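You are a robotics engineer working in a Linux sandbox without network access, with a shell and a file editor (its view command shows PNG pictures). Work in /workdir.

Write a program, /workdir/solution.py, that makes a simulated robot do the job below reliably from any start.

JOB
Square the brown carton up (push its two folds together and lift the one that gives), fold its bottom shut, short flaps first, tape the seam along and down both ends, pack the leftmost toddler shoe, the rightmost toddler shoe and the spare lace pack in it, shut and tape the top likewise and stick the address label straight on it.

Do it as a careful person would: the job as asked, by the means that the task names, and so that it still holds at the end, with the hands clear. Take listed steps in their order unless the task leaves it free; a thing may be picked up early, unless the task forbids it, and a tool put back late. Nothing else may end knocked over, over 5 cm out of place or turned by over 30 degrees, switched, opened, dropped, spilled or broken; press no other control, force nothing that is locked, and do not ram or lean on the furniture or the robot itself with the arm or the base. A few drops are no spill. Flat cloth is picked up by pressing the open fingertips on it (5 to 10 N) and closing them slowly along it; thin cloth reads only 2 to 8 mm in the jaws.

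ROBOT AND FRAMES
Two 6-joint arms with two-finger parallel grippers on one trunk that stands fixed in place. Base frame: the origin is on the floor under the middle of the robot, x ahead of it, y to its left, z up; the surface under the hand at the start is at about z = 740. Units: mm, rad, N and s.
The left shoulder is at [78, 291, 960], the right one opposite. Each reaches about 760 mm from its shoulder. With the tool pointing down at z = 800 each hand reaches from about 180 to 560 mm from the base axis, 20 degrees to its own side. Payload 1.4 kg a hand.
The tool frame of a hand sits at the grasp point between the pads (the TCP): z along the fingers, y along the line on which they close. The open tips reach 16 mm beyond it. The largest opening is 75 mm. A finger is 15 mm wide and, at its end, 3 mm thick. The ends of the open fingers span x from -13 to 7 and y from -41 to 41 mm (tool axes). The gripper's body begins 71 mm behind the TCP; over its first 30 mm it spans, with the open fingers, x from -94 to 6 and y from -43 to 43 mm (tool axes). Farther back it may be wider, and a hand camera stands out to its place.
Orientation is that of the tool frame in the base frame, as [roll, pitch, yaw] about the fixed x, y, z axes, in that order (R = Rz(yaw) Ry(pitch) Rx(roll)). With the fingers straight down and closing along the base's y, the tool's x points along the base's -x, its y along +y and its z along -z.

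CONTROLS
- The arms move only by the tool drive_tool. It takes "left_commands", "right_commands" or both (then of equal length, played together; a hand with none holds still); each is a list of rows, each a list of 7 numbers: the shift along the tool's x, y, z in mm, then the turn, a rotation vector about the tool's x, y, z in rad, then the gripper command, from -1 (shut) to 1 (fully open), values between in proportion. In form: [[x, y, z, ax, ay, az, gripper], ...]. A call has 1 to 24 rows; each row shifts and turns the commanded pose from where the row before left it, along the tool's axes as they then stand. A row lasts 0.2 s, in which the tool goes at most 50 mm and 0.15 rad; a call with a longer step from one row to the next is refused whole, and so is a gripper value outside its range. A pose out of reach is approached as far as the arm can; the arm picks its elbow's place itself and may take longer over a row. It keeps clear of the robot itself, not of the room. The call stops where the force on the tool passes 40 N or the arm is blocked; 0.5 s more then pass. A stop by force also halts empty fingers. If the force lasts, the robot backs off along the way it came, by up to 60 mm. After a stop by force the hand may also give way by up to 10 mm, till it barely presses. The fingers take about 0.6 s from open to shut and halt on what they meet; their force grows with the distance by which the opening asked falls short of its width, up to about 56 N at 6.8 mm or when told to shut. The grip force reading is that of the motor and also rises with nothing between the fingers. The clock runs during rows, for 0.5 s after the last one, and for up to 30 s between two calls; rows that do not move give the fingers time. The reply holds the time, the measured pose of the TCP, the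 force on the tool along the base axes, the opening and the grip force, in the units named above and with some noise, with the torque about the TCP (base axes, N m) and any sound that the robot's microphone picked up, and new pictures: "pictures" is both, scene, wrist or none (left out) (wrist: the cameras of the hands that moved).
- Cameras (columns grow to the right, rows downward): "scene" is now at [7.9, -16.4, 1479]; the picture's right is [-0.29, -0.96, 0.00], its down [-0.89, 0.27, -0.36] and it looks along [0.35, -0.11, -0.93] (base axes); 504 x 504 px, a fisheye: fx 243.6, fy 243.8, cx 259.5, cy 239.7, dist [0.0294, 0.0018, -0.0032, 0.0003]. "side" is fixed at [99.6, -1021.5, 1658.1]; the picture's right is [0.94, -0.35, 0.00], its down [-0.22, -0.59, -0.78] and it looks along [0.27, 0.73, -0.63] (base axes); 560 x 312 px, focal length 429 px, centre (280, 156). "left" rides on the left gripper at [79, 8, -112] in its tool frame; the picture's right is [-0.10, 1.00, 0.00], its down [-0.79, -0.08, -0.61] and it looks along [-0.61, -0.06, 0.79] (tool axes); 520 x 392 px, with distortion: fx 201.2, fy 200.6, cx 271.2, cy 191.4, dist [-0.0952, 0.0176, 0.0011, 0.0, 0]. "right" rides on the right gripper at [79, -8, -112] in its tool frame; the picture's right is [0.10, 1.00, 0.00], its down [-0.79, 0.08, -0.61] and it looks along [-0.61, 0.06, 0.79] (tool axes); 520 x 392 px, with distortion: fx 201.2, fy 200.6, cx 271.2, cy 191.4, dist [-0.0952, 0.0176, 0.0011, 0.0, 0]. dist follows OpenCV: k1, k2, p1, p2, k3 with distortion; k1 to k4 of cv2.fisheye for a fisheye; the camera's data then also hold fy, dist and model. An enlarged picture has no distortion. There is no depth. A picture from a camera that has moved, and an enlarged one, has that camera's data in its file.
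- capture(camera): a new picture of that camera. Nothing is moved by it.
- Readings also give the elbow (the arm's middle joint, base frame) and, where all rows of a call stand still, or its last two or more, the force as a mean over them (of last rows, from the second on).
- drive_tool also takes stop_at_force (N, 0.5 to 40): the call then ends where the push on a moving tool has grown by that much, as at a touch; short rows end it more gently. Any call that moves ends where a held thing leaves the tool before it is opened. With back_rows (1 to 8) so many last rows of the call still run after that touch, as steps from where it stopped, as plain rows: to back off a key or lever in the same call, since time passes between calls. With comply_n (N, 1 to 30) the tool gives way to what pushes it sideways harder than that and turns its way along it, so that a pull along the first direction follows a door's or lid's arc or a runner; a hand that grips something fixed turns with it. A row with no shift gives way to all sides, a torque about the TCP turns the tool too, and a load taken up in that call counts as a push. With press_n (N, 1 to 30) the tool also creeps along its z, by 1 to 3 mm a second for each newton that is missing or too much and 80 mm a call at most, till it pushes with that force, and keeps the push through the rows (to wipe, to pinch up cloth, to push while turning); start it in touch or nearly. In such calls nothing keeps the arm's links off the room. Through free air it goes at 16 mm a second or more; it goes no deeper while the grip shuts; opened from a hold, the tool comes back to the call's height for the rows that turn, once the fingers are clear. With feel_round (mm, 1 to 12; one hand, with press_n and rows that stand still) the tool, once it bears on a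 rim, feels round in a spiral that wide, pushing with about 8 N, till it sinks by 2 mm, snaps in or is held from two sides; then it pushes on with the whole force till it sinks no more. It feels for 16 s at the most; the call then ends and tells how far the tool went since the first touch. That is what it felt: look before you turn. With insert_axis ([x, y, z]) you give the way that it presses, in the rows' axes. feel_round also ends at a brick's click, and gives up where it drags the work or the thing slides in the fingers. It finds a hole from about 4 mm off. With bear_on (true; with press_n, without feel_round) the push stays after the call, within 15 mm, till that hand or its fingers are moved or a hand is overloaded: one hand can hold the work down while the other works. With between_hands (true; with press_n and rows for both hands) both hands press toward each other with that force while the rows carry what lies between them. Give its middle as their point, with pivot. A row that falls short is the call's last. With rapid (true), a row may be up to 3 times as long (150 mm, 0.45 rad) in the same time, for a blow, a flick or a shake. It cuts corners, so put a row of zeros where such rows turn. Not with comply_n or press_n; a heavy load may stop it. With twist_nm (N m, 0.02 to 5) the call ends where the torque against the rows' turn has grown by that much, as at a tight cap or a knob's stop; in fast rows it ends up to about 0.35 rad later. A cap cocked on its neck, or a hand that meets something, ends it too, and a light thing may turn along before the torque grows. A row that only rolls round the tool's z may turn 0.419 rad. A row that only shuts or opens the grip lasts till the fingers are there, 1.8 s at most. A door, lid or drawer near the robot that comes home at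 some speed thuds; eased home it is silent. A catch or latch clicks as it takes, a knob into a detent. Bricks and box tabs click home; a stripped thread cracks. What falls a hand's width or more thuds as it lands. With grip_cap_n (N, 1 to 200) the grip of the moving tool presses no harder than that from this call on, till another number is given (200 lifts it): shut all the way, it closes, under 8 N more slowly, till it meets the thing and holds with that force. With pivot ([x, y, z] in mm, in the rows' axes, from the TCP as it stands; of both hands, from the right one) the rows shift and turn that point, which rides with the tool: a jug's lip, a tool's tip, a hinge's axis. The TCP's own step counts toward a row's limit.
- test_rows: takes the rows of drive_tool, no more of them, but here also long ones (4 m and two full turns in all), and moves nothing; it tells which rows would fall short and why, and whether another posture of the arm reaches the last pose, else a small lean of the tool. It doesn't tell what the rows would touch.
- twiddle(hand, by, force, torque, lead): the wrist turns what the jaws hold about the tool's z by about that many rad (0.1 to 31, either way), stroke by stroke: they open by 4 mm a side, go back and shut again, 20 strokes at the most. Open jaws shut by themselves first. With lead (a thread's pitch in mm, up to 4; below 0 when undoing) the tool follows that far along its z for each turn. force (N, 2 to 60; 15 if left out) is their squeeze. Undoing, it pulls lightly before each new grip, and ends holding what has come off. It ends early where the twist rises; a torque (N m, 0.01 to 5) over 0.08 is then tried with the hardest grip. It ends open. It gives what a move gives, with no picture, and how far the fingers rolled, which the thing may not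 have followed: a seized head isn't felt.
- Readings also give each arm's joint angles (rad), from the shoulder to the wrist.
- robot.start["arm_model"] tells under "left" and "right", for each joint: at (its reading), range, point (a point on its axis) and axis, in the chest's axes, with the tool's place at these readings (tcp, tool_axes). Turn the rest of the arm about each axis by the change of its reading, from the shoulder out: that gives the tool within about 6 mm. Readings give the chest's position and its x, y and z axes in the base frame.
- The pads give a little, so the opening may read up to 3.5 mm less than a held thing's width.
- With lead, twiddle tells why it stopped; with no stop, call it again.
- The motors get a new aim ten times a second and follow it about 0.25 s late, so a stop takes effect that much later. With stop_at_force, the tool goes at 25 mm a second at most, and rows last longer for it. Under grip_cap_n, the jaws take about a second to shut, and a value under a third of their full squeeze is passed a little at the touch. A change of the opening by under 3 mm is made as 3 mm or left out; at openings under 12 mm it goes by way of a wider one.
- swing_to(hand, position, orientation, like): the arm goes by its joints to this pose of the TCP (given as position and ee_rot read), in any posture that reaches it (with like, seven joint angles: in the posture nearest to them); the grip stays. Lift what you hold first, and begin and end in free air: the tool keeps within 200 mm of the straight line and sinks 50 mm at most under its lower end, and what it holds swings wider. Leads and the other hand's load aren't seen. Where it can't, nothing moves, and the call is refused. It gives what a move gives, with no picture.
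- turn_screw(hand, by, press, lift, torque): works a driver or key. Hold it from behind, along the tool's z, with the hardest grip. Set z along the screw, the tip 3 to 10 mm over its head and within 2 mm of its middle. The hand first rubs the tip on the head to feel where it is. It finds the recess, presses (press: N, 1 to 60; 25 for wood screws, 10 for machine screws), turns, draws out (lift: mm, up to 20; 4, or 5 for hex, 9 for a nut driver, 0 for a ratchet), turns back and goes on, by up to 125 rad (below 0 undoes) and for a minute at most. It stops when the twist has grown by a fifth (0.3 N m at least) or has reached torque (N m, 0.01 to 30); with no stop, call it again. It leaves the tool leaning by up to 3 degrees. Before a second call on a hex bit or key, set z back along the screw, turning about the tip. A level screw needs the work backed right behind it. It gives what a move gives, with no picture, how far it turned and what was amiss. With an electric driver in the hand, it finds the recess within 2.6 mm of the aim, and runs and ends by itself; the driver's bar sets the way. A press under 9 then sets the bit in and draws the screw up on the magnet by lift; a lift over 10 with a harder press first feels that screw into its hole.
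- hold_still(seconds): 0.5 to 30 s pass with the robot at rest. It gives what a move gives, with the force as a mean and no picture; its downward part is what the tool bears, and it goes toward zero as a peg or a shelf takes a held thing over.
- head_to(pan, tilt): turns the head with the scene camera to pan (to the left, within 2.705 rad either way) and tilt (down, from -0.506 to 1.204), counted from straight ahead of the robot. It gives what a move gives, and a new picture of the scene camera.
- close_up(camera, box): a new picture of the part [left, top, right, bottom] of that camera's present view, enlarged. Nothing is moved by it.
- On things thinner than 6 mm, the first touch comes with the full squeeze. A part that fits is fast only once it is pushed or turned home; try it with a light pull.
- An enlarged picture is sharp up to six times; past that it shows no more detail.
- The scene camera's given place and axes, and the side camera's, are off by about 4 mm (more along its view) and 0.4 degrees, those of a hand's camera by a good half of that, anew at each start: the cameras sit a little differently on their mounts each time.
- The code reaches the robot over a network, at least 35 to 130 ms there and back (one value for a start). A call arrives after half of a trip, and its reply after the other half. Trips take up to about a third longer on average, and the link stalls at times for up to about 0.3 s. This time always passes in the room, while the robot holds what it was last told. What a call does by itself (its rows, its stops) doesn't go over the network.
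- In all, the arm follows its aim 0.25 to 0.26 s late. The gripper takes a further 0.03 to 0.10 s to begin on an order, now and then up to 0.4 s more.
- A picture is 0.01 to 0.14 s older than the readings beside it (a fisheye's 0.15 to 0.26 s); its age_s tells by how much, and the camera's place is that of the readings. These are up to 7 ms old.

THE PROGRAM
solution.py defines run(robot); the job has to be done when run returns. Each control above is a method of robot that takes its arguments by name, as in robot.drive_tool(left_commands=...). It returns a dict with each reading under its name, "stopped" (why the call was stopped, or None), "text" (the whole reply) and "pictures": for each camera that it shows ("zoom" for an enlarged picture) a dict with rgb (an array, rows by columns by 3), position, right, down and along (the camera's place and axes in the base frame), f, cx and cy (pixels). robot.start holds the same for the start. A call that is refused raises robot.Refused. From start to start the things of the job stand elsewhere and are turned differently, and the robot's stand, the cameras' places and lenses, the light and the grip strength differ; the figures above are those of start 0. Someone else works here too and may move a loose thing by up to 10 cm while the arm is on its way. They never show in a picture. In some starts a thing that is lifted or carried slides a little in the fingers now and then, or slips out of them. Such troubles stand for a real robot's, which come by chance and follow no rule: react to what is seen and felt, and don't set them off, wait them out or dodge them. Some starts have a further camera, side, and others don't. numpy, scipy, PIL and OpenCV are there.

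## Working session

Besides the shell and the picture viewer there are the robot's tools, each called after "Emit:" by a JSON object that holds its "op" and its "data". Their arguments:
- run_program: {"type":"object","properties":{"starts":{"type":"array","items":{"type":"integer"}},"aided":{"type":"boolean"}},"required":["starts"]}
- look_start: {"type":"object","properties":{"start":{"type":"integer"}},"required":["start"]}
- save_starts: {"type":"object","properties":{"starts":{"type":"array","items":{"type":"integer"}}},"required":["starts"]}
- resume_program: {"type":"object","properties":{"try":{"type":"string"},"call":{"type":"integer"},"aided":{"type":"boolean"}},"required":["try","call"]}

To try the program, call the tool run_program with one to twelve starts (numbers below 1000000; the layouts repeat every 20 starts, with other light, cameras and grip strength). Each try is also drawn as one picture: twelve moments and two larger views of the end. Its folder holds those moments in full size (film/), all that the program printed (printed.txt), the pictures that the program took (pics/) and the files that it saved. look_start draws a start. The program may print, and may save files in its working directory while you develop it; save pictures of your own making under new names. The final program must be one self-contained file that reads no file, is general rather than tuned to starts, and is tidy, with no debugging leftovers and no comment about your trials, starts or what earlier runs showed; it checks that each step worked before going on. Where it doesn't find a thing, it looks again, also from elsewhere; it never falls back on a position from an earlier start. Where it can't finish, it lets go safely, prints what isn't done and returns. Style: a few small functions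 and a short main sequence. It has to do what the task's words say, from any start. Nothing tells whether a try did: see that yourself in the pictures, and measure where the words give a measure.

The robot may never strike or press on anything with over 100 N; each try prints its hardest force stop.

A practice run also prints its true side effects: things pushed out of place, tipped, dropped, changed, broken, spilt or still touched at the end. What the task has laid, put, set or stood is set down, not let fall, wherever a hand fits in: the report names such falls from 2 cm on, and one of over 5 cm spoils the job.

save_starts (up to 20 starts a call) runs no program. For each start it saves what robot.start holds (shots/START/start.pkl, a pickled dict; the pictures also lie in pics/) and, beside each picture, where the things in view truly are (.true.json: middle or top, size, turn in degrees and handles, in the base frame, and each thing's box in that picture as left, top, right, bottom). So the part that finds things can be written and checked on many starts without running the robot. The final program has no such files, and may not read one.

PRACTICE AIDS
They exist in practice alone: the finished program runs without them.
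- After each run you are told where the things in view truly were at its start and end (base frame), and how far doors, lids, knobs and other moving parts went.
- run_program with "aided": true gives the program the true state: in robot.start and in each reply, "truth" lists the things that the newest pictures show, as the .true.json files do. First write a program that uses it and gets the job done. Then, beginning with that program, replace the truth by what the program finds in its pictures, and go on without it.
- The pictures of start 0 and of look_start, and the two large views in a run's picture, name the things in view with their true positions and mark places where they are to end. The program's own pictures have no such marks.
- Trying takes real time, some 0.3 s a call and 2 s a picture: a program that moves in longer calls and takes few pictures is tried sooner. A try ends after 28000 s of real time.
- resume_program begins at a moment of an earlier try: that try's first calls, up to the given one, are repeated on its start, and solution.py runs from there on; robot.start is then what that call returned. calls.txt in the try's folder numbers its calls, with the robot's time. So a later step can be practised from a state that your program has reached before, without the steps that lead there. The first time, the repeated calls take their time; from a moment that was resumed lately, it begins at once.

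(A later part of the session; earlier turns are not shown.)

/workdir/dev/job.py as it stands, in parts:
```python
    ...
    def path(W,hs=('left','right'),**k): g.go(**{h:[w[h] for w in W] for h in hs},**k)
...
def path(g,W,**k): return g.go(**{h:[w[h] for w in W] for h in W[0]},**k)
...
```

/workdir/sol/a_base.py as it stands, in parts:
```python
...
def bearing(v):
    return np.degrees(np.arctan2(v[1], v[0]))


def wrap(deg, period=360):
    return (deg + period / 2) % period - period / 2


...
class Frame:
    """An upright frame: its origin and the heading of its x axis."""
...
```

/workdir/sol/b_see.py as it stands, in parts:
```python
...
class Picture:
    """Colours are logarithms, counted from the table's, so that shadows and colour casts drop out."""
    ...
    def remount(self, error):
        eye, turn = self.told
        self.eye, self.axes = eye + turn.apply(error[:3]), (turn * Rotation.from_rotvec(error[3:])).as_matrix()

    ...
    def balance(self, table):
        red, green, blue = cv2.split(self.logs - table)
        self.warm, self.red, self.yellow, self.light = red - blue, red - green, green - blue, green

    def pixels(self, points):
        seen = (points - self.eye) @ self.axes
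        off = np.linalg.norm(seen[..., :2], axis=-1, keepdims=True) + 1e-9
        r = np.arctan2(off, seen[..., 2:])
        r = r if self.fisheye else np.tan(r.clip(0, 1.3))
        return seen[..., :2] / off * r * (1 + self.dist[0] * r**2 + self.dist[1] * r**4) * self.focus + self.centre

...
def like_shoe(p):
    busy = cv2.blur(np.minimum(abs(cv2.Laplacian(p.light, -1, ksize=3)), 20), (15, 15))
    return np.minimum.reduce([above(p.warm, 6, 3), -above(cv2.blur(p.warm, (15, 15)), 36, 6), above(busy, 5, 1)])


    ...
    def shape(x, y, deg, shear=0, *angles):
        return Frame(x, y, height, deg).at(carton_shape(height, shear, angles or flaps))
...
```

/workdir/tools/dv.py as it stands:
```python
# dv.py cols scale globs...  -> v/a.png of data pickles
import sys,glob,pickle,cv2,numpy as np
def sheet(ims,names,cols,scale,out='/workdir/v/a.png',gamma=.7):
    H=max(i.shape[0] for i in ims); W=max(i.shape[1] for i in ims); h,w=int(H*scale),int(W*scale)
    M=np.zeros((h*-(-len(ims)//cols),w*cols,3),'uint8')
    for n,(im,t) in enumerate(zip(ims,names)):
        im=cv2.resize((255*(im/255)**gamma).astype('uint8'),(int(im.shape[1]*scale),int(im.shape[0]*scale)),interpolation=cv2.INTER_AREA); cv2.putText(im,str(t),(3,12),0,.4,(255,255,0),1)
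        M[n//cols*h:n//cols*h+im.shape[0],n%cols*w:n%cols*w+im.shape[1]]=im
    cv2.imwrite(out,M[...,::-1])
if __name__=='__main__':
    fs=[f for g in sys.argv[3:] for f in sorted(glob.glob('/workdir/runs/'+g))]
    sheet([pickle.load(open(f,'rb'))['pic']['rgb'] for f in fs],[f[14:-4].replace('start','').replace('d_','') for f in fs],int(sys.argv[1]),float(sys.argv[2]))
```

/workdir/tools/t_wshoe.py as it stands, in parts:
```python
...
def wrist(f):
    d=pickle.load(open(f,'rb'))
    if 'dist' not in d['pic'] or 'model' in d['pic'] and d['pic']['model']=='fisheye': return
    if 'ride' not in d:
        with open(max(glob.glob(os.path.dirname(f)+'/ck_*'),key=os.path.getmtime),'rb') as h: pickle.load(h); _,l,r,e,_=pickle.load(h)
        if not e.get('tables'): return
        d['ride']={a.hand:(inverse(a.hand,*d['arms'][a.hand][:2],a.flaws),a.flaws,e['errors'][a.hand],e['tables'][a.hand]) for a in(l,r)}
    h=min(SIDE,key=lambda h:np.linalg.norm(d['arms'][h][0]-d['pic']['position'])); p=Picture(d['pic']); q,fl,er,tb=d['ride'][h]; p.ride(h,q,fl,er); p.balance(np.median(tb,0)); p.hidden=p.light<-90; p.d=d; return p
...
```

Emit:
{"op": "run_program", "data": {"starts": [149,152,166,153,142,150], "aided": true}}

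```text
start 149: the program ran to its end; ended at 810 s after 465 calls; force stops 1, the hardest at 55 N; side effects: none; picture: runs/101_start149/film.png
truly, at the start (base frame, mm): toddler shoe middle [691.0, -25.0, 771.0], turned -150.0 degrees; brown carton inside top [324.0, -48.0, 828.0], turned -142.0 degrees; toddler shoe middle [583.0, -84.0, 771.0], turned -173.0 degrees; spare lace pack middle [580.0, 84.0, 754.0], turned -132.0 degrees; address label middle [711.0, -232.0, 815.0], turned -180.0 degrees; brown carton left bottom flap middle [323.0, 9.0, 749.0], turned to 0.0 degrees (shut 90.0, open 0.0); brown carton front bottom flap middle [293.0, -9.0, 742.0], turned to 0.0 degrees (shut 90.0, open 0.0); brown carton back wall middle [219.0, -188.0, 752.0], turned to 178.0 degrees (shut 90.0, open 0.0); brown carton left wall middle [379.0, -61.0, 749.0], turned to 2.0 degrees (shut 90.0, open 0.0); brown carton back top flap middle [277.0, -262.0, 752.0], turned to 0.0 degrees (shut 90.0, open 0.0); brown carton back bottom flap middle [160.0, -115.0, 752.0], turned to 0.0 degrees (shut 90.0, open 0.0); brown carton front top flap middle [410.0, -156.0, 742.0], turned to 0.0 degrees (shut 90.0, open 0.0); brown carton left top flap middle [435.0, -131.0, 749.0], turned to 0.0 degrees (shut 90.0, open 0.0); red tape gun middle [248.0, -510.0, 769.0], turned 21.0 degrees
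truly, at the end (base frame, mm): brown carton middle [376.0, -233.0, 793.0], turned 138.0 degrees; toddler shoe middle [602.0, 15.0, 771.0], turned 175.0 degrees; brown carton inside top [434.0, -169.0, 748.0], turned 138.0 degrees; toddler shoe middle [570.0, -81.0, 771.0], turned -154.0 degrees; spare lace pack middle [556.0, 94.0, 754.0], turned -138.0 degrees; address label middle [711.0, -232.0, 815.0], turned -180.0 degrees; red tape gun middle [247.0, -510.0, 769.0], turned 21.0 degrees; brown carton front top flap middle [376.0, -233.0, 886.0], turned to 1.0 degrees (shut 90.0, open 0.0); shoe wipe middle [-86.0, -610.0, 747.0], its own corners [[-87.0, -600.0, 749.0], [-92.0, -610.0, 744.0], [-84.0, -622.0, 746.0], [-80.0, -615.0, 741.0]], 49% lying open; brown carton right top flap middle [341.0, -86.0, 882.0], turned to 1.1 degrees (shut 90.0, open 0.0)
truly, parts that move: brown carton left bottom flap turns from 90 (shut) to 0 (open) degrees: 0 at the start, 0 to 161.2 on the way, 90.2 at the end; brown carton front bottom flap turns from 90 (shut) to 0 (open) degrees: 0 at the start, -2.2 to 90.2 on the way, 89.9 at the end; brown carton back wall turns from 90 (shut) to 0 (open) degrees: 178 at the start, 45 to 178 on the way, 92.1 at the end; brown carton left wall turns from 90 (shut) to 0 (open) degrees: 2 at the start, 2 to 135 on the way, 87.9 at the end; brown carton back top flap turns from 90 (shut) to 0 (open) degrees: 0 at the start, -2 to 2.5 on the way, -1.5 at the end; brown carton back bottom flap turns from 90 (shut) to 0 (open) degrees: 0 at the start, -30 to 90.4 on the way, 90.2 at the end; brown carton front top flap turns from 90 (shut) to 0 (open) degrees: 0 at the start, -0.2 to 2.1 on the way, 1 at the end; brown carton left top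 flap turns from 90 (shut) to 0 (open) degrees: 0 at the start, -3.8 to 2.5 on the way, -0.3 at the end
Trouble: stopped in row 8 (left hand): the arm was blocked; the commanded pose is now the measured one
Trouble: the shoe isn't where it was
Trouble: stopped in row 2 (left hand): the force on the tool passed its limit at 55 N (the readings are from after the stop); the commanded pose is now the measured one
Trouble: the shoe isn't where it was
TROUBLE the shoe isn't where it was

start 152: the program ran to its end; ended at 853 s after 490 calls; force stops 1, the hardest at 89 N; side effects: none; picture: runs/101_start152/film.png
truly, at the start (base frame, mm): toddler shoe middle [754.0, 61.0, 771.0], turned -154.0 degrees; brown carton inside top [477.0, -117.0, 828.0], turned -149.0 degrees; toddler shoe middle [647.0, -16.0, 771.0], turned -147.0 degrees; spare lace pack middle [623.0, 146.0, 754.0], turned -81.0 degrees; address label middle [765.0, -127.0, 815.0], turned -135.0 degrees; brown carton back bottom flap middle [306.0, -163.0, 752.0], turned to 0.0 degrees (shut 90.0, open 0.0); brown carton right bottom flap middle [278.0, -184.0, 745.0], turned to -0.0 degrees (shut 90.0, open 0.0); brown carton back wall middle [354.0, -243.0, 752.0], turned to 178.0 degrees (shut 90.0, open 0.0); brown carton front bottom flap middle [451.0, -75.0, 742.0], turned to 0.0 degrees (shut 90.0, open 0.0); brown carton back top flap middle [403.0, -324.0, 752.0], turned to 0.0 degrees (shut 90.0, open 0.0); brown carton left bottom flap middle [483.0, -60.0, 749.0], turned to 0.0 degrees (shut 90.0, open 0.0); brown carton left wall middle [530.0, -137.0, 749.0], turned to 2.0 degrees (shut 90.0, open 0.0); brown carton front top flap middle [548.0, -236.0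, 742.0], turned to 0.0 degrees (shut 90.0, open 0.0); brown carton left top flap middle [576.0, -214.0, 749.0], turned to 0.0 degrees (shut 90.0, open 0.0); red tape gun middle [231.0, -458.0, 769.0], turned 11.0 degrees
truly, at the end (base frame, mm): brown carton middle [309.0, -194.0, 792.0], turned 129.0 degrees; toddler shoe middle [671.0, 81.0, 771.0], turned -174.0 degrees; brown carton inside top [377.0, -140.0, 748.0], turned 129.0 degrees; toddler shoe middle [647.0, -16.0, 771.0], turned -147.0 degrees; spare lace pack middle [607.0, 147.0, 754.0], turned -90.0 degrees; address label middle [765.0, -127.0, 815.0], turned -135.0 degrees; red tape gun middle [243.0, -462.0, 769.0], turned 13.0 degrees; shoe wipe middle [-50.0, -538.0, 747.0], its own corners [[-51.0, -528.0, 749.0], [-56.0, -539.0, 744.0], [-48.0, -550.0, 746.0], [-44.0, -543.0, 741.0]], 49% lying open; brown carton front top flap middle [310.0, -193.0, 886.0], turned to 1.2 degrees (shut 90.0, open 0.0); brown carton right top flap middle [299.0, -43.0, 882.0], turned to 1.0 degrees (shut 90.0, open 0.0); yellow tub middle [-21.0, -700.0, 767.0], turned -58.0 degrees; brown carton right wall middle [299.0, -42.0, 792.0], turned to 87.8 degrees (shut 90.0, open 0.0); brown carton left top flap middle [451.0, -232.0, 882.0], turned to 0.0 degrees (shut 90.0, open 0.0)
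truly, parts that move: brown carton back bottom flap turns from 90 (shut) to 0 (open) degrees: 0 at the start, -30.4 to 90.3 on the way, 90.2 at the end; brown carton right bottom flap turns from 90 (shut) to 0 (open) degrees: -0 at the start, -2.3 to 159.7 on the way, 90 at the end; brown carton back wall turns from 90 (shut) to 0 (open) degrees: 178 at the start, 45 to 178 on the way, 92.2 at the end; brown carton front bottom flap turns from 90 (shut) to 0 (open) degrees: 0 at the start, -2.2 to 90.4 on the way, 90.2 at the end; brown carton back top flap turns from 90 (shut) to 0 (open) degrees: 0 at the start, 0 to 2.2 on the way, 1.2 at the end; brown carton left bottom flap turns from 90 (shut) to 0 (open) degrees: 0 at the start, 0 to 160 on the way, 90.1 at the end; brown carton left wall turns from 90 (shut) to 0 (open) degrees: 2 at the start, 2 to 135 on the way, 87.8 at the end; brown carton front top flap turns from 90 (shut) to 0 (open) degrees: 0 at the start, 0 to 1.5 on the way, 1.2 at the end
Trouble: the right hand missed the tape gun
Trouble: the shoe isn't where it was
Trouble: the shoe isn't where it was
Trouble: the shoe isn't where it was
Trouble: the left hand missed the shoe
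TROUBLE the left hand missed the shoe

start 166: the program ran to its end; ended at 1156 s after 641 calls; force stops 1, the hardest at 40 N; side effects: none; picture: runs/101_start166/film.png
truly, at the start (base frame, mm): toddler shoe middle [585.0, 53.0, 771.0], turned -135.0 degrees; brown carton inside top [288.0, -121.0, 828.0], turned -107.0 degrees; toddler shoe middle [472.0, 11.0, 771.0], turned -118.0 degrees; spare lace pack middle [477.0, 171.0, 754.0], turned 84.0 degrees; address label middle [614.0, -145.0, 815.0], turned -96.0 degrees; brown carton left wall middle [341.0, -100.0, 749.0], turned to 2.0 degrees (shut 90.0, open 0.0); brown carton front top flap middle [421.0, -161.0, 742.0], turned to 0.0 degrees (shut 90.0, open 0.0); brown carton back wall middle [282.0, -297.0, 752.0], turned to 178.0 degrees (shut 90.0, open 0.0); brown carton left top flap middle [427.0, -126.0, 749.0], turned to 0.0 degrees (shut 90.0, open 0.0); brown carton back top flap middle [372.0, -324.0, 752.0], turned to 0.0 degrees (shut 90.0, open 0.0); brown carton front bottom flap middle [241.0, -107.0, 742.0], turned to 0.0 degrees (shut 90.0, open 0.0); brown carton left bottom flap middle [255.0, -74.0, 749.0], turned to 0.0 degrees (shut 90.0, open 0.0); brown carton back bottom flap middle [192.0, -270.0, 752.0], turned to 0.0 degrees (shut 90.0, open 0.0); label feeder middle [640.0, -147.0, 777.0], turned -96.0 degrees; carton leaflet middle [556.0, -511.0, 873.0], turned -145.0 degrees
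truly, at the end (base frame, mm): brown carton middle [338.0, -274.0, 792.0], turned 128.0 degrees; toddler shoe middle [462.0, -229.0, 778.0], turned -143.0 degrees; brown carton inside top [406.0, -220.0, 748.0], turned 128.0 degrees; toddler shoe middle [402.0, -269.0, 778.0], turned -144.0 degrees; spare lace pack middle [450.0, -283.0, 786.0], turned -53.0 degrees; address label middle [383.0, -252.0, 845.0], turned -138.0 degrees; red tape gun middle [152.0, -621.0, 769.0], turned 48.0 degrees; brown carton front top flap middle [372.0, -247.0, 843.0], turned to 90.2 degrees (shut 90.0, open 0.0); shoe wipe middle [24.0, -749.0, 747.0], its own corners [[20.0, -740.0, 749.0], [19.0, -752.0, 744.0], [29.0, -761.0, 746.0], [31.0, -752.0, 741.0]], 49% lying open; brown carton left top flap middle [454.0, -282.0, 839.0], turned to 89.9 degrees (shut 90.0, open 0.0); brown carton left wall middle [481.0, -316.0, 792.0], turned to 89.4 degrees (shut 90.0, open 0.0); carton leaflet middle [556.0, -511.0, 873.0], turned -145.0 degrees; brown carton front bottom flap middle [372.0, -247.0, 742.0], turned to 90.0 degrees (shut 90.0, open 0.0); brown carton right top flap middle [358.0, -157.0, 837.0], turned to 93.2 degrees (shut 90.0, open 0.0)
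truly, parts that move: brown carton left wall turns from 90 (shut) to 0 (open) degrees: 2 at the start, 2 to 135 on the way, 89.4 at the end; brown carton front top flap turns from 90 (shut) to 0 (open) degrees: 0 at the start, -2 to 90.3 on the way, 90.2 at the end; brown carton back wall turns from 90 (shut) to 0 (open) degrees: 178 at the start, 45 to 178 on the way, 90.6 at the end; brown carton left top flap turns from 90 (shut) to 0 (open) degrees: 0 at the start, -2.2 to 103.5 on the way, 89.9 at the end; brown carton back top flap turns from 90 (shut) to 0 (open) degrees: 0 at the start, -1.1 to 90.3 on the way, 90.2 at the end; brown carton front bottom flap turns from 90 (shut) to 0 (open) degrees: 0 at the start, -2.6 to 90.4 on the way, 90 at the end; brown carton left bottom flap turns from 90 (shut) to 0 (open) degrees: 0 at the start, 0 to 163.2 on the way, 89.7 at the end; brown carton back bottom flap turns from 90 (shut) to 0 (open) degrees: 0 at the start, -29.5 to 90.3 on the way, 90 at the end
Trouble: stopped in row 5 (left hand): the force on the tool passed its limit at 40 N (the readings are from after the stop); the commanded pose is now the measured one

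start 153: the program ran to its end; ended at 822 s after 446 calls; force stops 0; side effects: none; picture: runs/101_start153/film.png
truly, at the start (base frame, mm): brown carton middle [396.0, 22.0, 742.0], turned -75.0 degrees; toddler shoe middle [363.0, 347.0, 771.0], turned -113.0 degrees; brown carton inside top [353.0, 11.0, 828.0], turned -75.0 degrees; toddler shoe middle [344.0, 223.0, 771.0], turned -94.0 degrees; spare lace pack middle [221.0, 252.0, 754.0], turned 59.0 degrees; address label middle [562.0, 134.0, 815.0], turned -97.0 degrees; brown carton left bottom flap middle [300.0, 33.0, 749.0], turned to 0.0 degrees (shut 90.0, open 0.0); brown carton front bottom flap middle [305.0, -2.0, 742.0], turned to 0.0 degrees (shut 90.0, open 0.0); brown carton left wall middle [387.0, 56.0, 749.0], turned to 2.0 degrees (shut 90.0, open 0.0); brown carton back bottom flap middle [349.0, -166.0, 752.0], turned to 0.0 degrees (shut 90.0, open 0.0); brown carton back wall middle [440.0, -142.0, 752.0], turned to 178.0 degrees (shut 90.0, open 0.0); brown carton right bottom flap middle [362.0, -199.0, 745.0], turned to -0.0 degrees (shut 90.0, open 0.0); brown carton left top flap middle [474.0, 79.0, 749.0], turned to 0.0 degrees (shut 90.0, open 0.0); brown carton front top flap middle [487.0, 47.0, 742.0], turned to 0.0 degrees (shut 90.0, open 0.0); brown carton back top flap middle [530.0, -118.0, 752.0], turned to 0.0 degrees (shut 90.0, open 0.0); label feeder middle [588.0, 131.0, 777.0], turned -97.0 degrees
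truly, at the end (base frame, mm): brown carton middle [312.0, -95.0, 792.0], turned 131.0 degrees; toddler shoe middle [429.0, -47.0, 779.0], turned -140.0 degrees; brown carton inside top [377.0, -38.0, 748.0], turned 131.0 degrees; toddler shoe middle [374.0, -84.0, 779.0], turned -136.0 degrees; spare lace pack middle [221.0, 252.0, 754.0], turned 59.0 degrees; address label middle [562.0, 134.0, 815.0], turned -97.0 degrees; brown carton right top flap middle [295.0, 56.0, 882.0], turned to 1.2 degrees (shut 90.0, open 0.0); brown carton right wall middle [294.0, 57.0, 792.0], turned to 87.8 degrees (shut 90.0, open 0.0); brown carton back top flap middle [438.0, 25.0, 886.0], turned to -0.3 degrees (shut 90.0, open 0.0); shoe wipe middle [378.0, -657.0, 747.0], its own corners [[369.0, -652.0, 749.0], [374.0, -662.0, 744.0], [388.0, -664.0, 746.0], [385.0, -656.0, 741.0]], 49% lying open; brown carton right bottom flap middle [324.0, 25.0, 746.0], turned to 89.9 degrees (shut 90.0, open 0.0); brown carton back wall middle [438.0, 24.0, 792.0], turned to 92.2 degrees (shut 90.0, open 0.0); brown carton front top flap middle [311.0, -95.0, 886.0], turned to -0.1 degrees (shut 90.0, open 0.0)
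truly, parts that move: brown carton left bottom flap turns from 90 (shut) to 0 (open) degrees: 0 at the start, 0 to 162.8 on the way, 89.9 at the end; brown carton front bottom flap turns from 90 (shut) to 0 (open) degrees: 0 at the start, -0.1 to 90.4 on the way, 90.2 at the end; brown carton left wall turns from 90 (shut) to 0 (open) degrees: 2 at the start, 2 to 135 on the way, 87.8 at the end; brown carton back bottom flap turns from 90 (shut) to 0 (open) degrees: 0 at the start, -27 to 90.3 on the way, 90.2 at the end; brown carton back wall turns from 90 (shut) to 0 (open) degrees: 178 at the start, 45 to 178 on the way, 92.2 at the end; brown carton right bottom flap turns from 90 (shut) to 0 (open) degrees: -0 at the start, -0.6 to 161 on the way, 89.9 at the end; brown carton left top flap turns from 90 (shut) to 0 (open) degrees: 0 at the start, -1.4 to 2.4 on the way, 1.2 at the end; brown carton front top flap turns from 90 (shut) to 0 (open) degrees: 0 at the start, -0.1 to 2.2 on the way, -0.1 at the end
Trouble: the left hand missed the lace pack
Trouble: the left hand missed the lace pack
Trouble: the left hand missed the lace pack
Trouble: the left hand missed the lace pack
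TROUBLE the left hand missed the lace pack

start 142: the program ran to its end; ended at 1540 s after 836 calls; force stops 0; side effects: none; picture: runs/101_start142/film.png
truly, at the start (base frame, mm): toddler shoe middle [526.0, -23.0, 771.0], turned -140.0 degrees; brown carton inside top [263.0, -156.0, 828.0], turned -143.0 degrees; toddler shoe middle [455.0, -77.0, 771.0], turned -146.0 degrees; spare lace pack middle [412.0, 104.0, 754.0], turned 46.0 degrees; address label middle [584.0, -180.0, 815.0], turned -143.0 degrees; brown carton left top flap middle [372.0, -241.0, 749.0], turned to 0.0 degrees (shut 90.0, open 0.0); brown carton front top flap middle [347.0, -266.0, 742.0], turned to 0.0 degrees (shut 90.0, open 0.0); brown carton left wall middle [318.0, -170.0, 749.0], turned to 2.0 degrees (shut 90.0, open 0.0); brown carton back top flap middle [212.0, -369.0, 752.0], turned to 0.0 degrees (shut 90.0, open 0.0); brown carton left bottom flap middle [263.0, -98.0, 749.0], turned to 0.0 degrees (shut 90.0, open 0.0); brown carton back wall middle [155.0, -294.0, 752.0], turned to 178.0 degrees (shut 90.0, open 0.0); brown carton front bottom flap middle [233.0, -116.0, 742.0], turned to 0.0 degrees (shut 90.0, open 0.0); brown carton back bottom flap middle [98.0, -220.0, 752.0], turned to 0.0 degrees (shut 90.0, open 0.0); label feeder middle [599.0, -201.0, 777.0], turned -143.0 degrees; carton leaflet middle [482.0, -583.0, 873.0], turned -143.0 degrees
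truly, at the end (base frame, mm): brown carton middle [316.0, -287.0, 792.0], turned 125.0 degrees; toddler shoe middle [447.0, -255.0, 779.0], turned -149.0 degrees; brown carton inside top [387.0, -237.0, 748.0], turned 125.0 degrees; toddler shoe middle [381.0, -300.0, 779.0], turned -151.0 degrees; spare lace pack middle [424.0, -307.0, 784.0], turned -62.0 degrees; address label middle [357.0, -269.0, 845.0], turned -141.0 degrees; red tape gun middle [67.0, -589.0, 769.0], turned 35.0 degrees; brown carton front top flap middle [351.0, -262.0, 843.0], turned to 89.9 degrees (shut 90.0, open 0.0); brown carton left top flap middle [433.0, -302.0, 839.0], turned to 89.9 degrees (shut 90.0, open 0.0); carton leaflet middle [495.0, -592.0, 873.0], turned -143.0 degrees; brown carton left wall middle [458.0, -337.0, 792.0], turned to 90.3 degrees (shut 90.0, open 0.0); brown carton right top flap middle [342.0, -173.0, 836.0], turned to 94.3 degrees (shut 90.0, open 0.0); brown carton front bottom flap middle [351.0, -262.0, 742.0], turned to 90.0 degrees (shut 90.0, open 0.0); brown carton back top flap middle [423.0, -213.0, 843.0], turned to 90.2 degrees (shut 90.0, open 0.0)
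truly, parts that move: brown carton left top flap turns from 90 (shut) to 0 (open) degrees: 0 at the start, -3.3 to 100.5 on the way, 89.9 at the end; brown carton front top flap turns from 90 (shut) to 0 (open) degrees: 0 at the start, -1.4 to 90.2 on the way, 89.9 at the end; brown carton left wall turns from 90 (shut) to 0 (open) degrees: 2 at the start, 2 to 135 on the way, 90.3 at the end; brown carton back top flap turns from 90 (shut) to 0 (open) degrees: 0 at the start, -2.3 to 90.3 on the way, 90.2 at the end; brown carton left bottom flap turns from 90 (shut) to 0 (open) degrees: 0 at the start, 0 to 164.1 on the way, 89.7 at the end; brown carton back wall turns from 90 (shut) to 0 (open) degrees: 178 at the start, 45 to 178 on the way, 89.7 at the end; brown carton front bottom flap turns from 90 (shut) to 0 (open) degrees: 0 at the start, 0 to 90.4 on the way, 90 at the end; brown carton back bottom flap turns from 90 (shut) to 0 (open) degrees: 0 at the start, -31.9 to 90.3 on the way, 90 at the end
Trouble: the tape doesn't cover the seam
Trouble: the tape doesn't cover the seam

start 150: the program ran to its end; ended at 1152 s after 628 calls; force stops 0; side effects: none; picture: runs/101_start150/film.png
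truly, at the start (base frame, mm): brown carton middle [375.0, -5.0, 742.0], turned -102.0 degrees; toddler shoe middle [574.0, 270.0, 771.0], turned -112.0 degrees; brown carton inside top [331.0, 4.0, 828.0], turned -102.0 degrees; toddler shoe middle [498.0, 157.0, 771.0], turned -126.0 degrees; spare lace pack middle [444.0, 300.0, 754.0], turned -126.0 degrees; address label middle [642.0, 90.0, 815.0], turned -144.0 degrees; brown carton back bottom flap middle [247.0, -152.0, 752.0], turned to 0.0 degrees (shut 90.0, open 0.0); brown carton front bottom flap middle [283.0, 14.0, 742.0], turned to 0.0 degrees (shut 90.0, open 0.0); brown carton left bottom flap middle [294.0, 48.0, 749.0], turned to 0.0 degrees (shut 90.0, open 0.0); brown carton back wall middle [339.0, -171.0, 752.0], turned to 178.0 degrees (shut 90.0, open 0.0); brown carton left wall middle [382.0, 29.0, 749.0], turned to 2.0 degrees (shut 90.0, open 0.0); brown carton back top flap middle [431.0, -191.0, 752.0], turned to 0.0 degrees (shut 90.0, open 0.0); brown carton front top flap middle [466.0, -25.0, 742.0], turned to 0.0 degrees (shut 90.0, open 0.0); brown carton left top flap middle [470.0, 10.0, 749.0], turned to 0.0 degrees (shut 90.0, open 0.0); red tape gun middle [353.0, -396.0, 769.0], turned 38.0 degrees
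truly, at the end (base frame, mm): brown carton middle [390.0, -208.0, 792.0], turned 136.0 degrees; toddler shoe middle [506.0, -153.0, 779.0], turned -132.0 degrees; toddler shoe middle [466.0, -198.0, 779.0], turned -138.0 degrees; spare lace pack middle [509.0, -197.0, 801.0], turned 133.0 degrees; address label middle [424.0, -167.0, 845.0], turned -131.0 degrees; shoe wipe middle [118.0, -632.0, 747.0], its own corners [[113.0, -623.0, 749.0], [113.0, -635.0, 744.0], [125.0, -642.0, 746.0], [126.0, -634.0, 741.0]], 49% lying open; red tape gun middle [351.0, -397.0, 769.0], turned 37.0 degrees; yellow tub middle [214.0, -766.0, 767.0], turned -33.0 degrees; unlaced sneaker middle [18.0, -801.0, 800.0], turned 147.0 degrees
truly, parts that move: brown carton back bottom flap turns from 90 (shut) to 0 (open) degrees: 0 at the start, -28.8 to 90.4 on the way, 90 at the end; brown carton front bottom flap turns from 90 (shut) to 0 (open) degrees: 0 at the start, 0 to 90.4 on the way, 90 at the end; brown carton left bottom flap turns from 90 (shut) to 0 (open) degrees: 0 at the start, 0 to 160.8 on the way, 89.7 at the end; brown carton back wall turns from 90 (shut) to 0 (open) degrees: 178 at the start, 45 to 178 on the way, 90.9 at the end; brown carton left wall turns from 90 (shut) to 0 (open) degrees: 2 at the start, 2 to 135 on the way, 89.1 at the end; brown carton back top flap turns from 90 (shut) to 0 (open) degrees: 0 at the start, -1.1 to 90.3 on the way, 90.2 at the end; brown carton front top flap turns from 90 (shut) to 0 (open) degrees: 0 at the start, -0.1 to 90 on the way, 89.8 at the end; brown carton left top flap turns from 90 (shut) to 0 (open) degrees: 0 at the start, -0.9 to 96.7 on the way, 89.9 at the end
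```

```bash
cd /workdir; for s in 149 152; do echo "--- $s"; grep -v '^#' runs/101_start$s/log.txt | sed -n '/== 11turn/,$p' | cut -c1-210; done; echo --- 153; grep -v '^#' runs/101_start153/log.txt | sed -n '/== 13pack/,$p' | cut -c1-210
```

```text
--- 149
== 11turn_on_bottom: call 314 t569
   box (354,-168,792,-53) th88  ERR [7. 4.] 0
   l shoe err [  6.  -3. -17.] 
   z shoe err [  4. -14. -18.] 
   z shoe err [ -1.  -4. -10.]  q1.05/0.65
   ! 330 the left forearm leant on something, up to 28 N stopped in row 8 (left hand): the arm was blocked; the commanded pose is now the measured one
Trouble: stopped in row 8 (left hand): the arm was blocked; the commanded pose is now the measured one
    > (354,-168,792,-53) th88 bb90
   ! 334 the left forearm leant on something, up to 11 N stopped in row 5 (left hand): the arm was blocked; the commanded pose is now the measured one
   ! 337 the left forearm leant on something, up to 13 N
   ! 338 the left forearm leant on something, up to 11 N
   box (354,-168,792,-53) th88  ERR [6. 4.] -0
   l shoe err [ -5. -42. -50.] 
   z shoe err [  5. -14. -18.] 
   ! 354 the left forearm leant on something, up to 9 N
   l shoe err [  0. -39. -52.] 
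   z shoe err [  7. -18. -20.]  q1.08/0.63
   l shoe err [  2. -38. -53.] 
   z shoe err [  4. -13. -17.] 
   z shoe err [ -1.  -4. -10.] 
Trouble: the shoe isn't where it was
    > (354,-168,792,-53) th88 
   box (354,-168,792,-53) th88  ERR [7. 4.] 0
   l shoe err [  5. -36. -53.] 
   z shoe err [  4. -13. -16.] 
   z shoe err [ -1.  -4. -10.] 
   l shoe err [  0. -41. -51.] 
   l shoe err [ -0. -23. -33.] 
   z shoe err [ -4.   4. -20.]  q1.09/0.62
   l shoe err [-20.  20.   3.] 
   z shoe err [ -3.   4. -19.]  q1.08/0.62
   l shoe err [-22.  23.   3.] 
   z shoe err [ -2.   4. -18.]  q1.07/0.62
   ! 420 stopped in row 2 (left hand): the force on the tool passed its limit at 55 N (the readings are from after the stop); the commanded pose is now the mea
Trouble: stopped in row 2 (left hand): the force on the tool passed its limit at 55 N (the readings are from after the stop); the commanded pose is now the measured one
    > (416,-186,810,-42) th88 bb90 fb90 lb91 rb90
   box (409,-193,793,-43) th88  ERR [6. 3.] 0
   l shoe err [ 30. -30. -36.]  q1.00/0.00
   z shoe err [-18.   4. -20.]  q1.08/0.62
   z shoe err [25. -7. -9.]  q0.78/0.64
   l shoe err [-25. -24. -38.]  q1.00/0.00
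   z shoe err [ -6.   6. -15.] 
   z shoe err [14. -5. -6.]  q0.64/0.69
   l shoe err [ 93. -28. -37.]  q1.00/0.00
   z shoe err [  0.   3. -16.]  q0.58/0.73
Trouble: the shoe isn't where it was
    > (431,-167,793,-42) th88 
TROUBLE the shoe isn't where it was
    > (431,-167,793,-42) th88 
--- 152
== 11turn_on_bottom: call 335 t605
   l shoe err [ 3.  1. -6.] 
   l shoe err [  3.  -2. -15.] 
   z shoe err [ 11.  -5. -15.]  q1.11/0.60
   l shoe err [ -7. -31. -37.] 
   z shoe err [ -2.  -0. -28.]  q1.11/0.64
   l shoe err [-32.  23. -18.] 
   z shoe err [ -2.  -0. -28.]  q1.11/0.64
   l shoe err [ 17.  24. -37.] 
   z shoe err [ 13.  -5. -15.]  q1.12/0.59
Trouble: the shoe isn't where it was
    > (375,-137,792,-51) th88 
   l shoe err [-15. -31. -34.] 
   z shoe err [ 12.  -5. -15.]  q1.12/0.60
   l shoe err [-17. -31. -34.] 
   z shoe err [ 17.  -5. -18.]  q1.11/0.58
   l shoe err [-17. -33. -36.] 
   z shoe err [ 11.  -7. -15.]  q1.12/0.60
Trouble: the shoe isn't where it was
    > (375,-137,792,-51) th88 
   box (375,-137,792,-51) th88 
   l shoe err [-14. -30. -34.] 
   z shoe err [ 18.  -6. -19.]  q1.10/0.58
   l shoe err [-15. -32. -36.] 
   z shoe err [ 16.  -6. -15.]  q1.11/0.59
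   l shoe err [-12. -31. -35.] 
   z shoe err [-60. -10. -49.]  q1.11/0.53
Trouble: the shoe isn't where it was
    > (375,-137,792,-51) th88 
   l shoe err [-23. -23. -33.] 
   z shoe err [-46. -14. -51.]  q1.11/0.55
   l shoe err [-37. -20. -29.] 
   z shoe err [ 29.  -7. -19.]  q1.11/0.55
   l shoe err [-16. -26. -33.] 
Trouble: the left hand missed the shoe
    > (374,-137,792,-52) th87 bb90 rb90
TROUBLE the left hand missed the shoe
    > (375,-137,792,-51) th88 
--- 153
== 13pack: call 379 t702
   box (375,-35,792,-49) th88 rb90
   l lace pack err [-12.   1.   2.] 
   ! 385 left hand out of reach, approached as far as the arm can: row 3 (row 3: the arm would meet the robot's body; short by 8.0 mm and 0.017 rad)
Trouble: the left hand missed the lace pack
    > (375,-35,792,-49) th88 bb90 fb90 rb90
   ! 391 left hand out of reach, approached as far as the arm can: row 15 (row 15: joint 4 at its end (1 is at the shoulder); short by 9.0 mm and 0.105 rad)
   l lace pack err [-15.   1.   2.] 
   ! 401 left hand out of reach, approached as far as the arm can: row 4 (row 4: the arm would meet the robot's body; short by 9.0 mm and 0.017 rad)
Trouble: the left hand missed the lace pack
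    > (375,-35,792,-49) th88 bb90 fb90 lb90 rb90
   ! 408 left hand out of reach, approached as far as the arm can: row 14 (row 14: joint 4 at its end (1 is at the shoulder); short by 10.0 mm and 0.087 rad)
   l lace pack err [-16.   1.   2.] 
   ! 418 left hand out of reach, approached as far as the arm can: row 3 (row 3: the arm would meet the robot's body; short by 5.0 mm and 0.0 rad)
Trouble: the left hand missed the lace pack
    > (375,-35,792,-49) th88 bb90 fb90 lb90 rb90
   ! 424 left hand out of reach, approached as far as the arm can: row 13 (row 13: joint 4 at its end (1 is at the shoulder); short by 9.0 mm and 0.087 rad)
   l lace pack err [-15.   1.   2.] 
   ! 434 left hand out of reach, approached as far as the arm can: row 3 (row 3: the arm would meet the robot's body; short by 5.0 mm and 0.0 rad)
Trouble: the left hand missed the lace pack
    > (375,-35,792,-49) th88 bb90 fb90 lb90 rb90
   ! 440 left hand out of reach, approached as far as the arm can: row 13 (row 13: joint 4 at its end (1 is at the shoulder); short by 9.0 mm and 0.087 rad)
TROUBLE the left hand missed the lace pack
    > (375,-35,792,-49) th88 rb90
```

```bash
cd /workdir && ls runs/101_start149 | grep -E 'd_3[1-6]' | tr '\n' ' '; ls runs/101_start152 | grep -E 'd_3[3-7]' | tr '\n' ' '; python3 tools/dv.py 4 0.8 '101_start149/d_31[5-9]_shoe*' '101_start149/d_32*_shoe*' '101_start149/d_34*_shoe*' '101_start152/d_34*shoe*' '101_start152/d_35*shoe*'; grep -n -E 'force|!' runs/101_start152/log.txt | cut -c1-200 | head
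```

```text
d_310_spy.pkl d_314_box.pkl d_315_box.pkl d_319_shoe.pkl d_328_shoe.pkl d_331_spy.pkl d_344_box.pkl d_348_shoe.pkl d_351_shoe.pkl d_355_shoe.pkl d_358_shoe.pkl d_362_shoe.pkl d_365_shoe.pkl d_366_spy.pkl d_331_spy.pkl d_335_box.pkl d_336_box.pkl d_340_shoe.pkl d_349_shoe.pkl d_353_shoe.pkl d_362_shoe.pkl d_367_shoe.pkl d_370_shoe.pkl d_374_shoe.pkl d_377_shoe.pkl 59:   ! 197 right hand out of reach, approached as far as the arm can: row 6 (row 6: the arm would meet the robot's body; short by 7.0 mm and 0.0 rad)
60:   ! 198 right hand out of reach, approached as far as the arm can: row 1 (row 1: the arm would meet the robot's body; short by 5.0 mm and 0.017 rad)
62:   ! 201 right hand out of reach, approached as far as the arm can: row 1 (row 1: the arm would meet the robot's body; short by 9.0 mm and 0.017 rad)
63:   ! 202 right hand out of reach, approached as far as the arm can: row 1 (row 1: the arm would meet the robot's body; short by 4.0 mm and 0.0 rad)
66:   ! 215 right hand out of reach, approached as far as the arm can: row 7 (row 7: joint 4 at its end (1 is at the shoulder); short by 12.0 mm and 0.14 rad)
119:   ! 291 heard: snap
```

View /workdir/v/a.png

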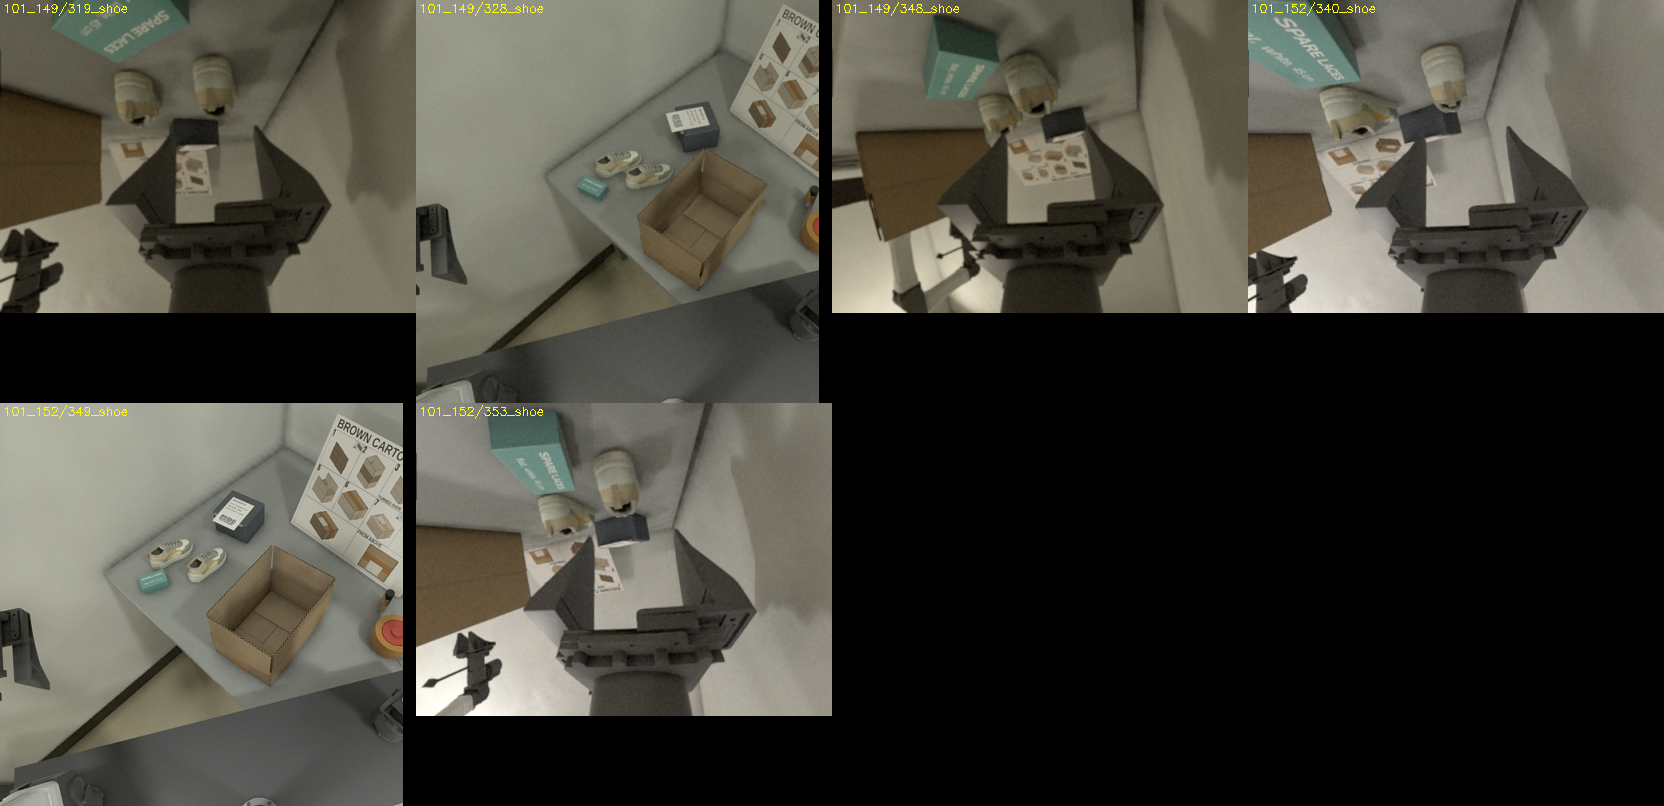

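```bash
cd /workdir && cat > tools/t_hshoe.py <<'E'
"head and wrist views of shoes with truth"
from t_wshoe import *
import functools
@functools.lru_cache(None)
def state(run):
    with open(min(glob.glob(run+'/ck_*'),key=os.path.getmtime),'rb') as h: pickle.load(h); return pickle.load(h)[3]
def load(f):
    e=state(os.path.dirname(f)); p=wrist(f)
    if not p:
        d=pickle.load(open(f,'rb')); p=Picture(d['pic']); p.remount(e['errors']['scene']); p.balance(e['table']); p.d=d; p.head=True
    else: p.head=False
    p.e=e; p.T=[]
    for t in p.d['truth']:
        if t['name']=='toddler shoe' and t['centre'][2]<775: u=bearing(vec(*t['centre'])-SHOULDER['left']); p.T.append(Frame(*t['centre'][:2],740,u+wrap(t['yaw']+90-u,180)))
    return p
def panel(p,layers,size=110):
    im=p.d['pic']['rgb'].copy(); u,v=np.mean([p.pixels(T.origin+25*Z) for T in p.T],0).astype(int); s=size//2 if p.head else size; u=np.clip(u,s,im.shape[1]-s); v=np.clip(v,s,im.shape[0]-s); O=[]
    for L in [(255*(im/255)**.7).astype('uint8')]+[np.dstack([(np.clip(l,-1,1)*120+128).astype('uint8')]*3) for l in layers]:
        c=cv2.resize(L[v-s:v+s,u-s:u+s],(300,300),interpolation=cv2.INTER_CUBIC)
        for T in p.T: cv2.polylines(c,[cv2.convexHull(((p.pixels(T.at(SHOE.shape[0]))+.5-(u-s,v-s))*150/s).astype('int32'))],True,(255,0,0))
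        O.append(c)
    return np.vstack(O)
if __name__=='__main__':
    P=[load(f) for g in sys.argv[1:] for f in sorted(glob.glob('/workdir/runs/'+g))]
    Image.fromarray(np.hstack([panel(p,[like_shoe(p),p.light/60,p.warm/30]) for p in P])).save('/workdir/v/a.png')
E
cd tools && python3 t_hshoe.py '101_start149/d_004_shoe*' '101_start149/d_328_shoe*' '101_start152/d_362_shoe*' '101_start149/d_319_shoe*' '101_start149/d_348_shoe*' '101_start152/d_353_shoe*'
```

```text
(no output)
```

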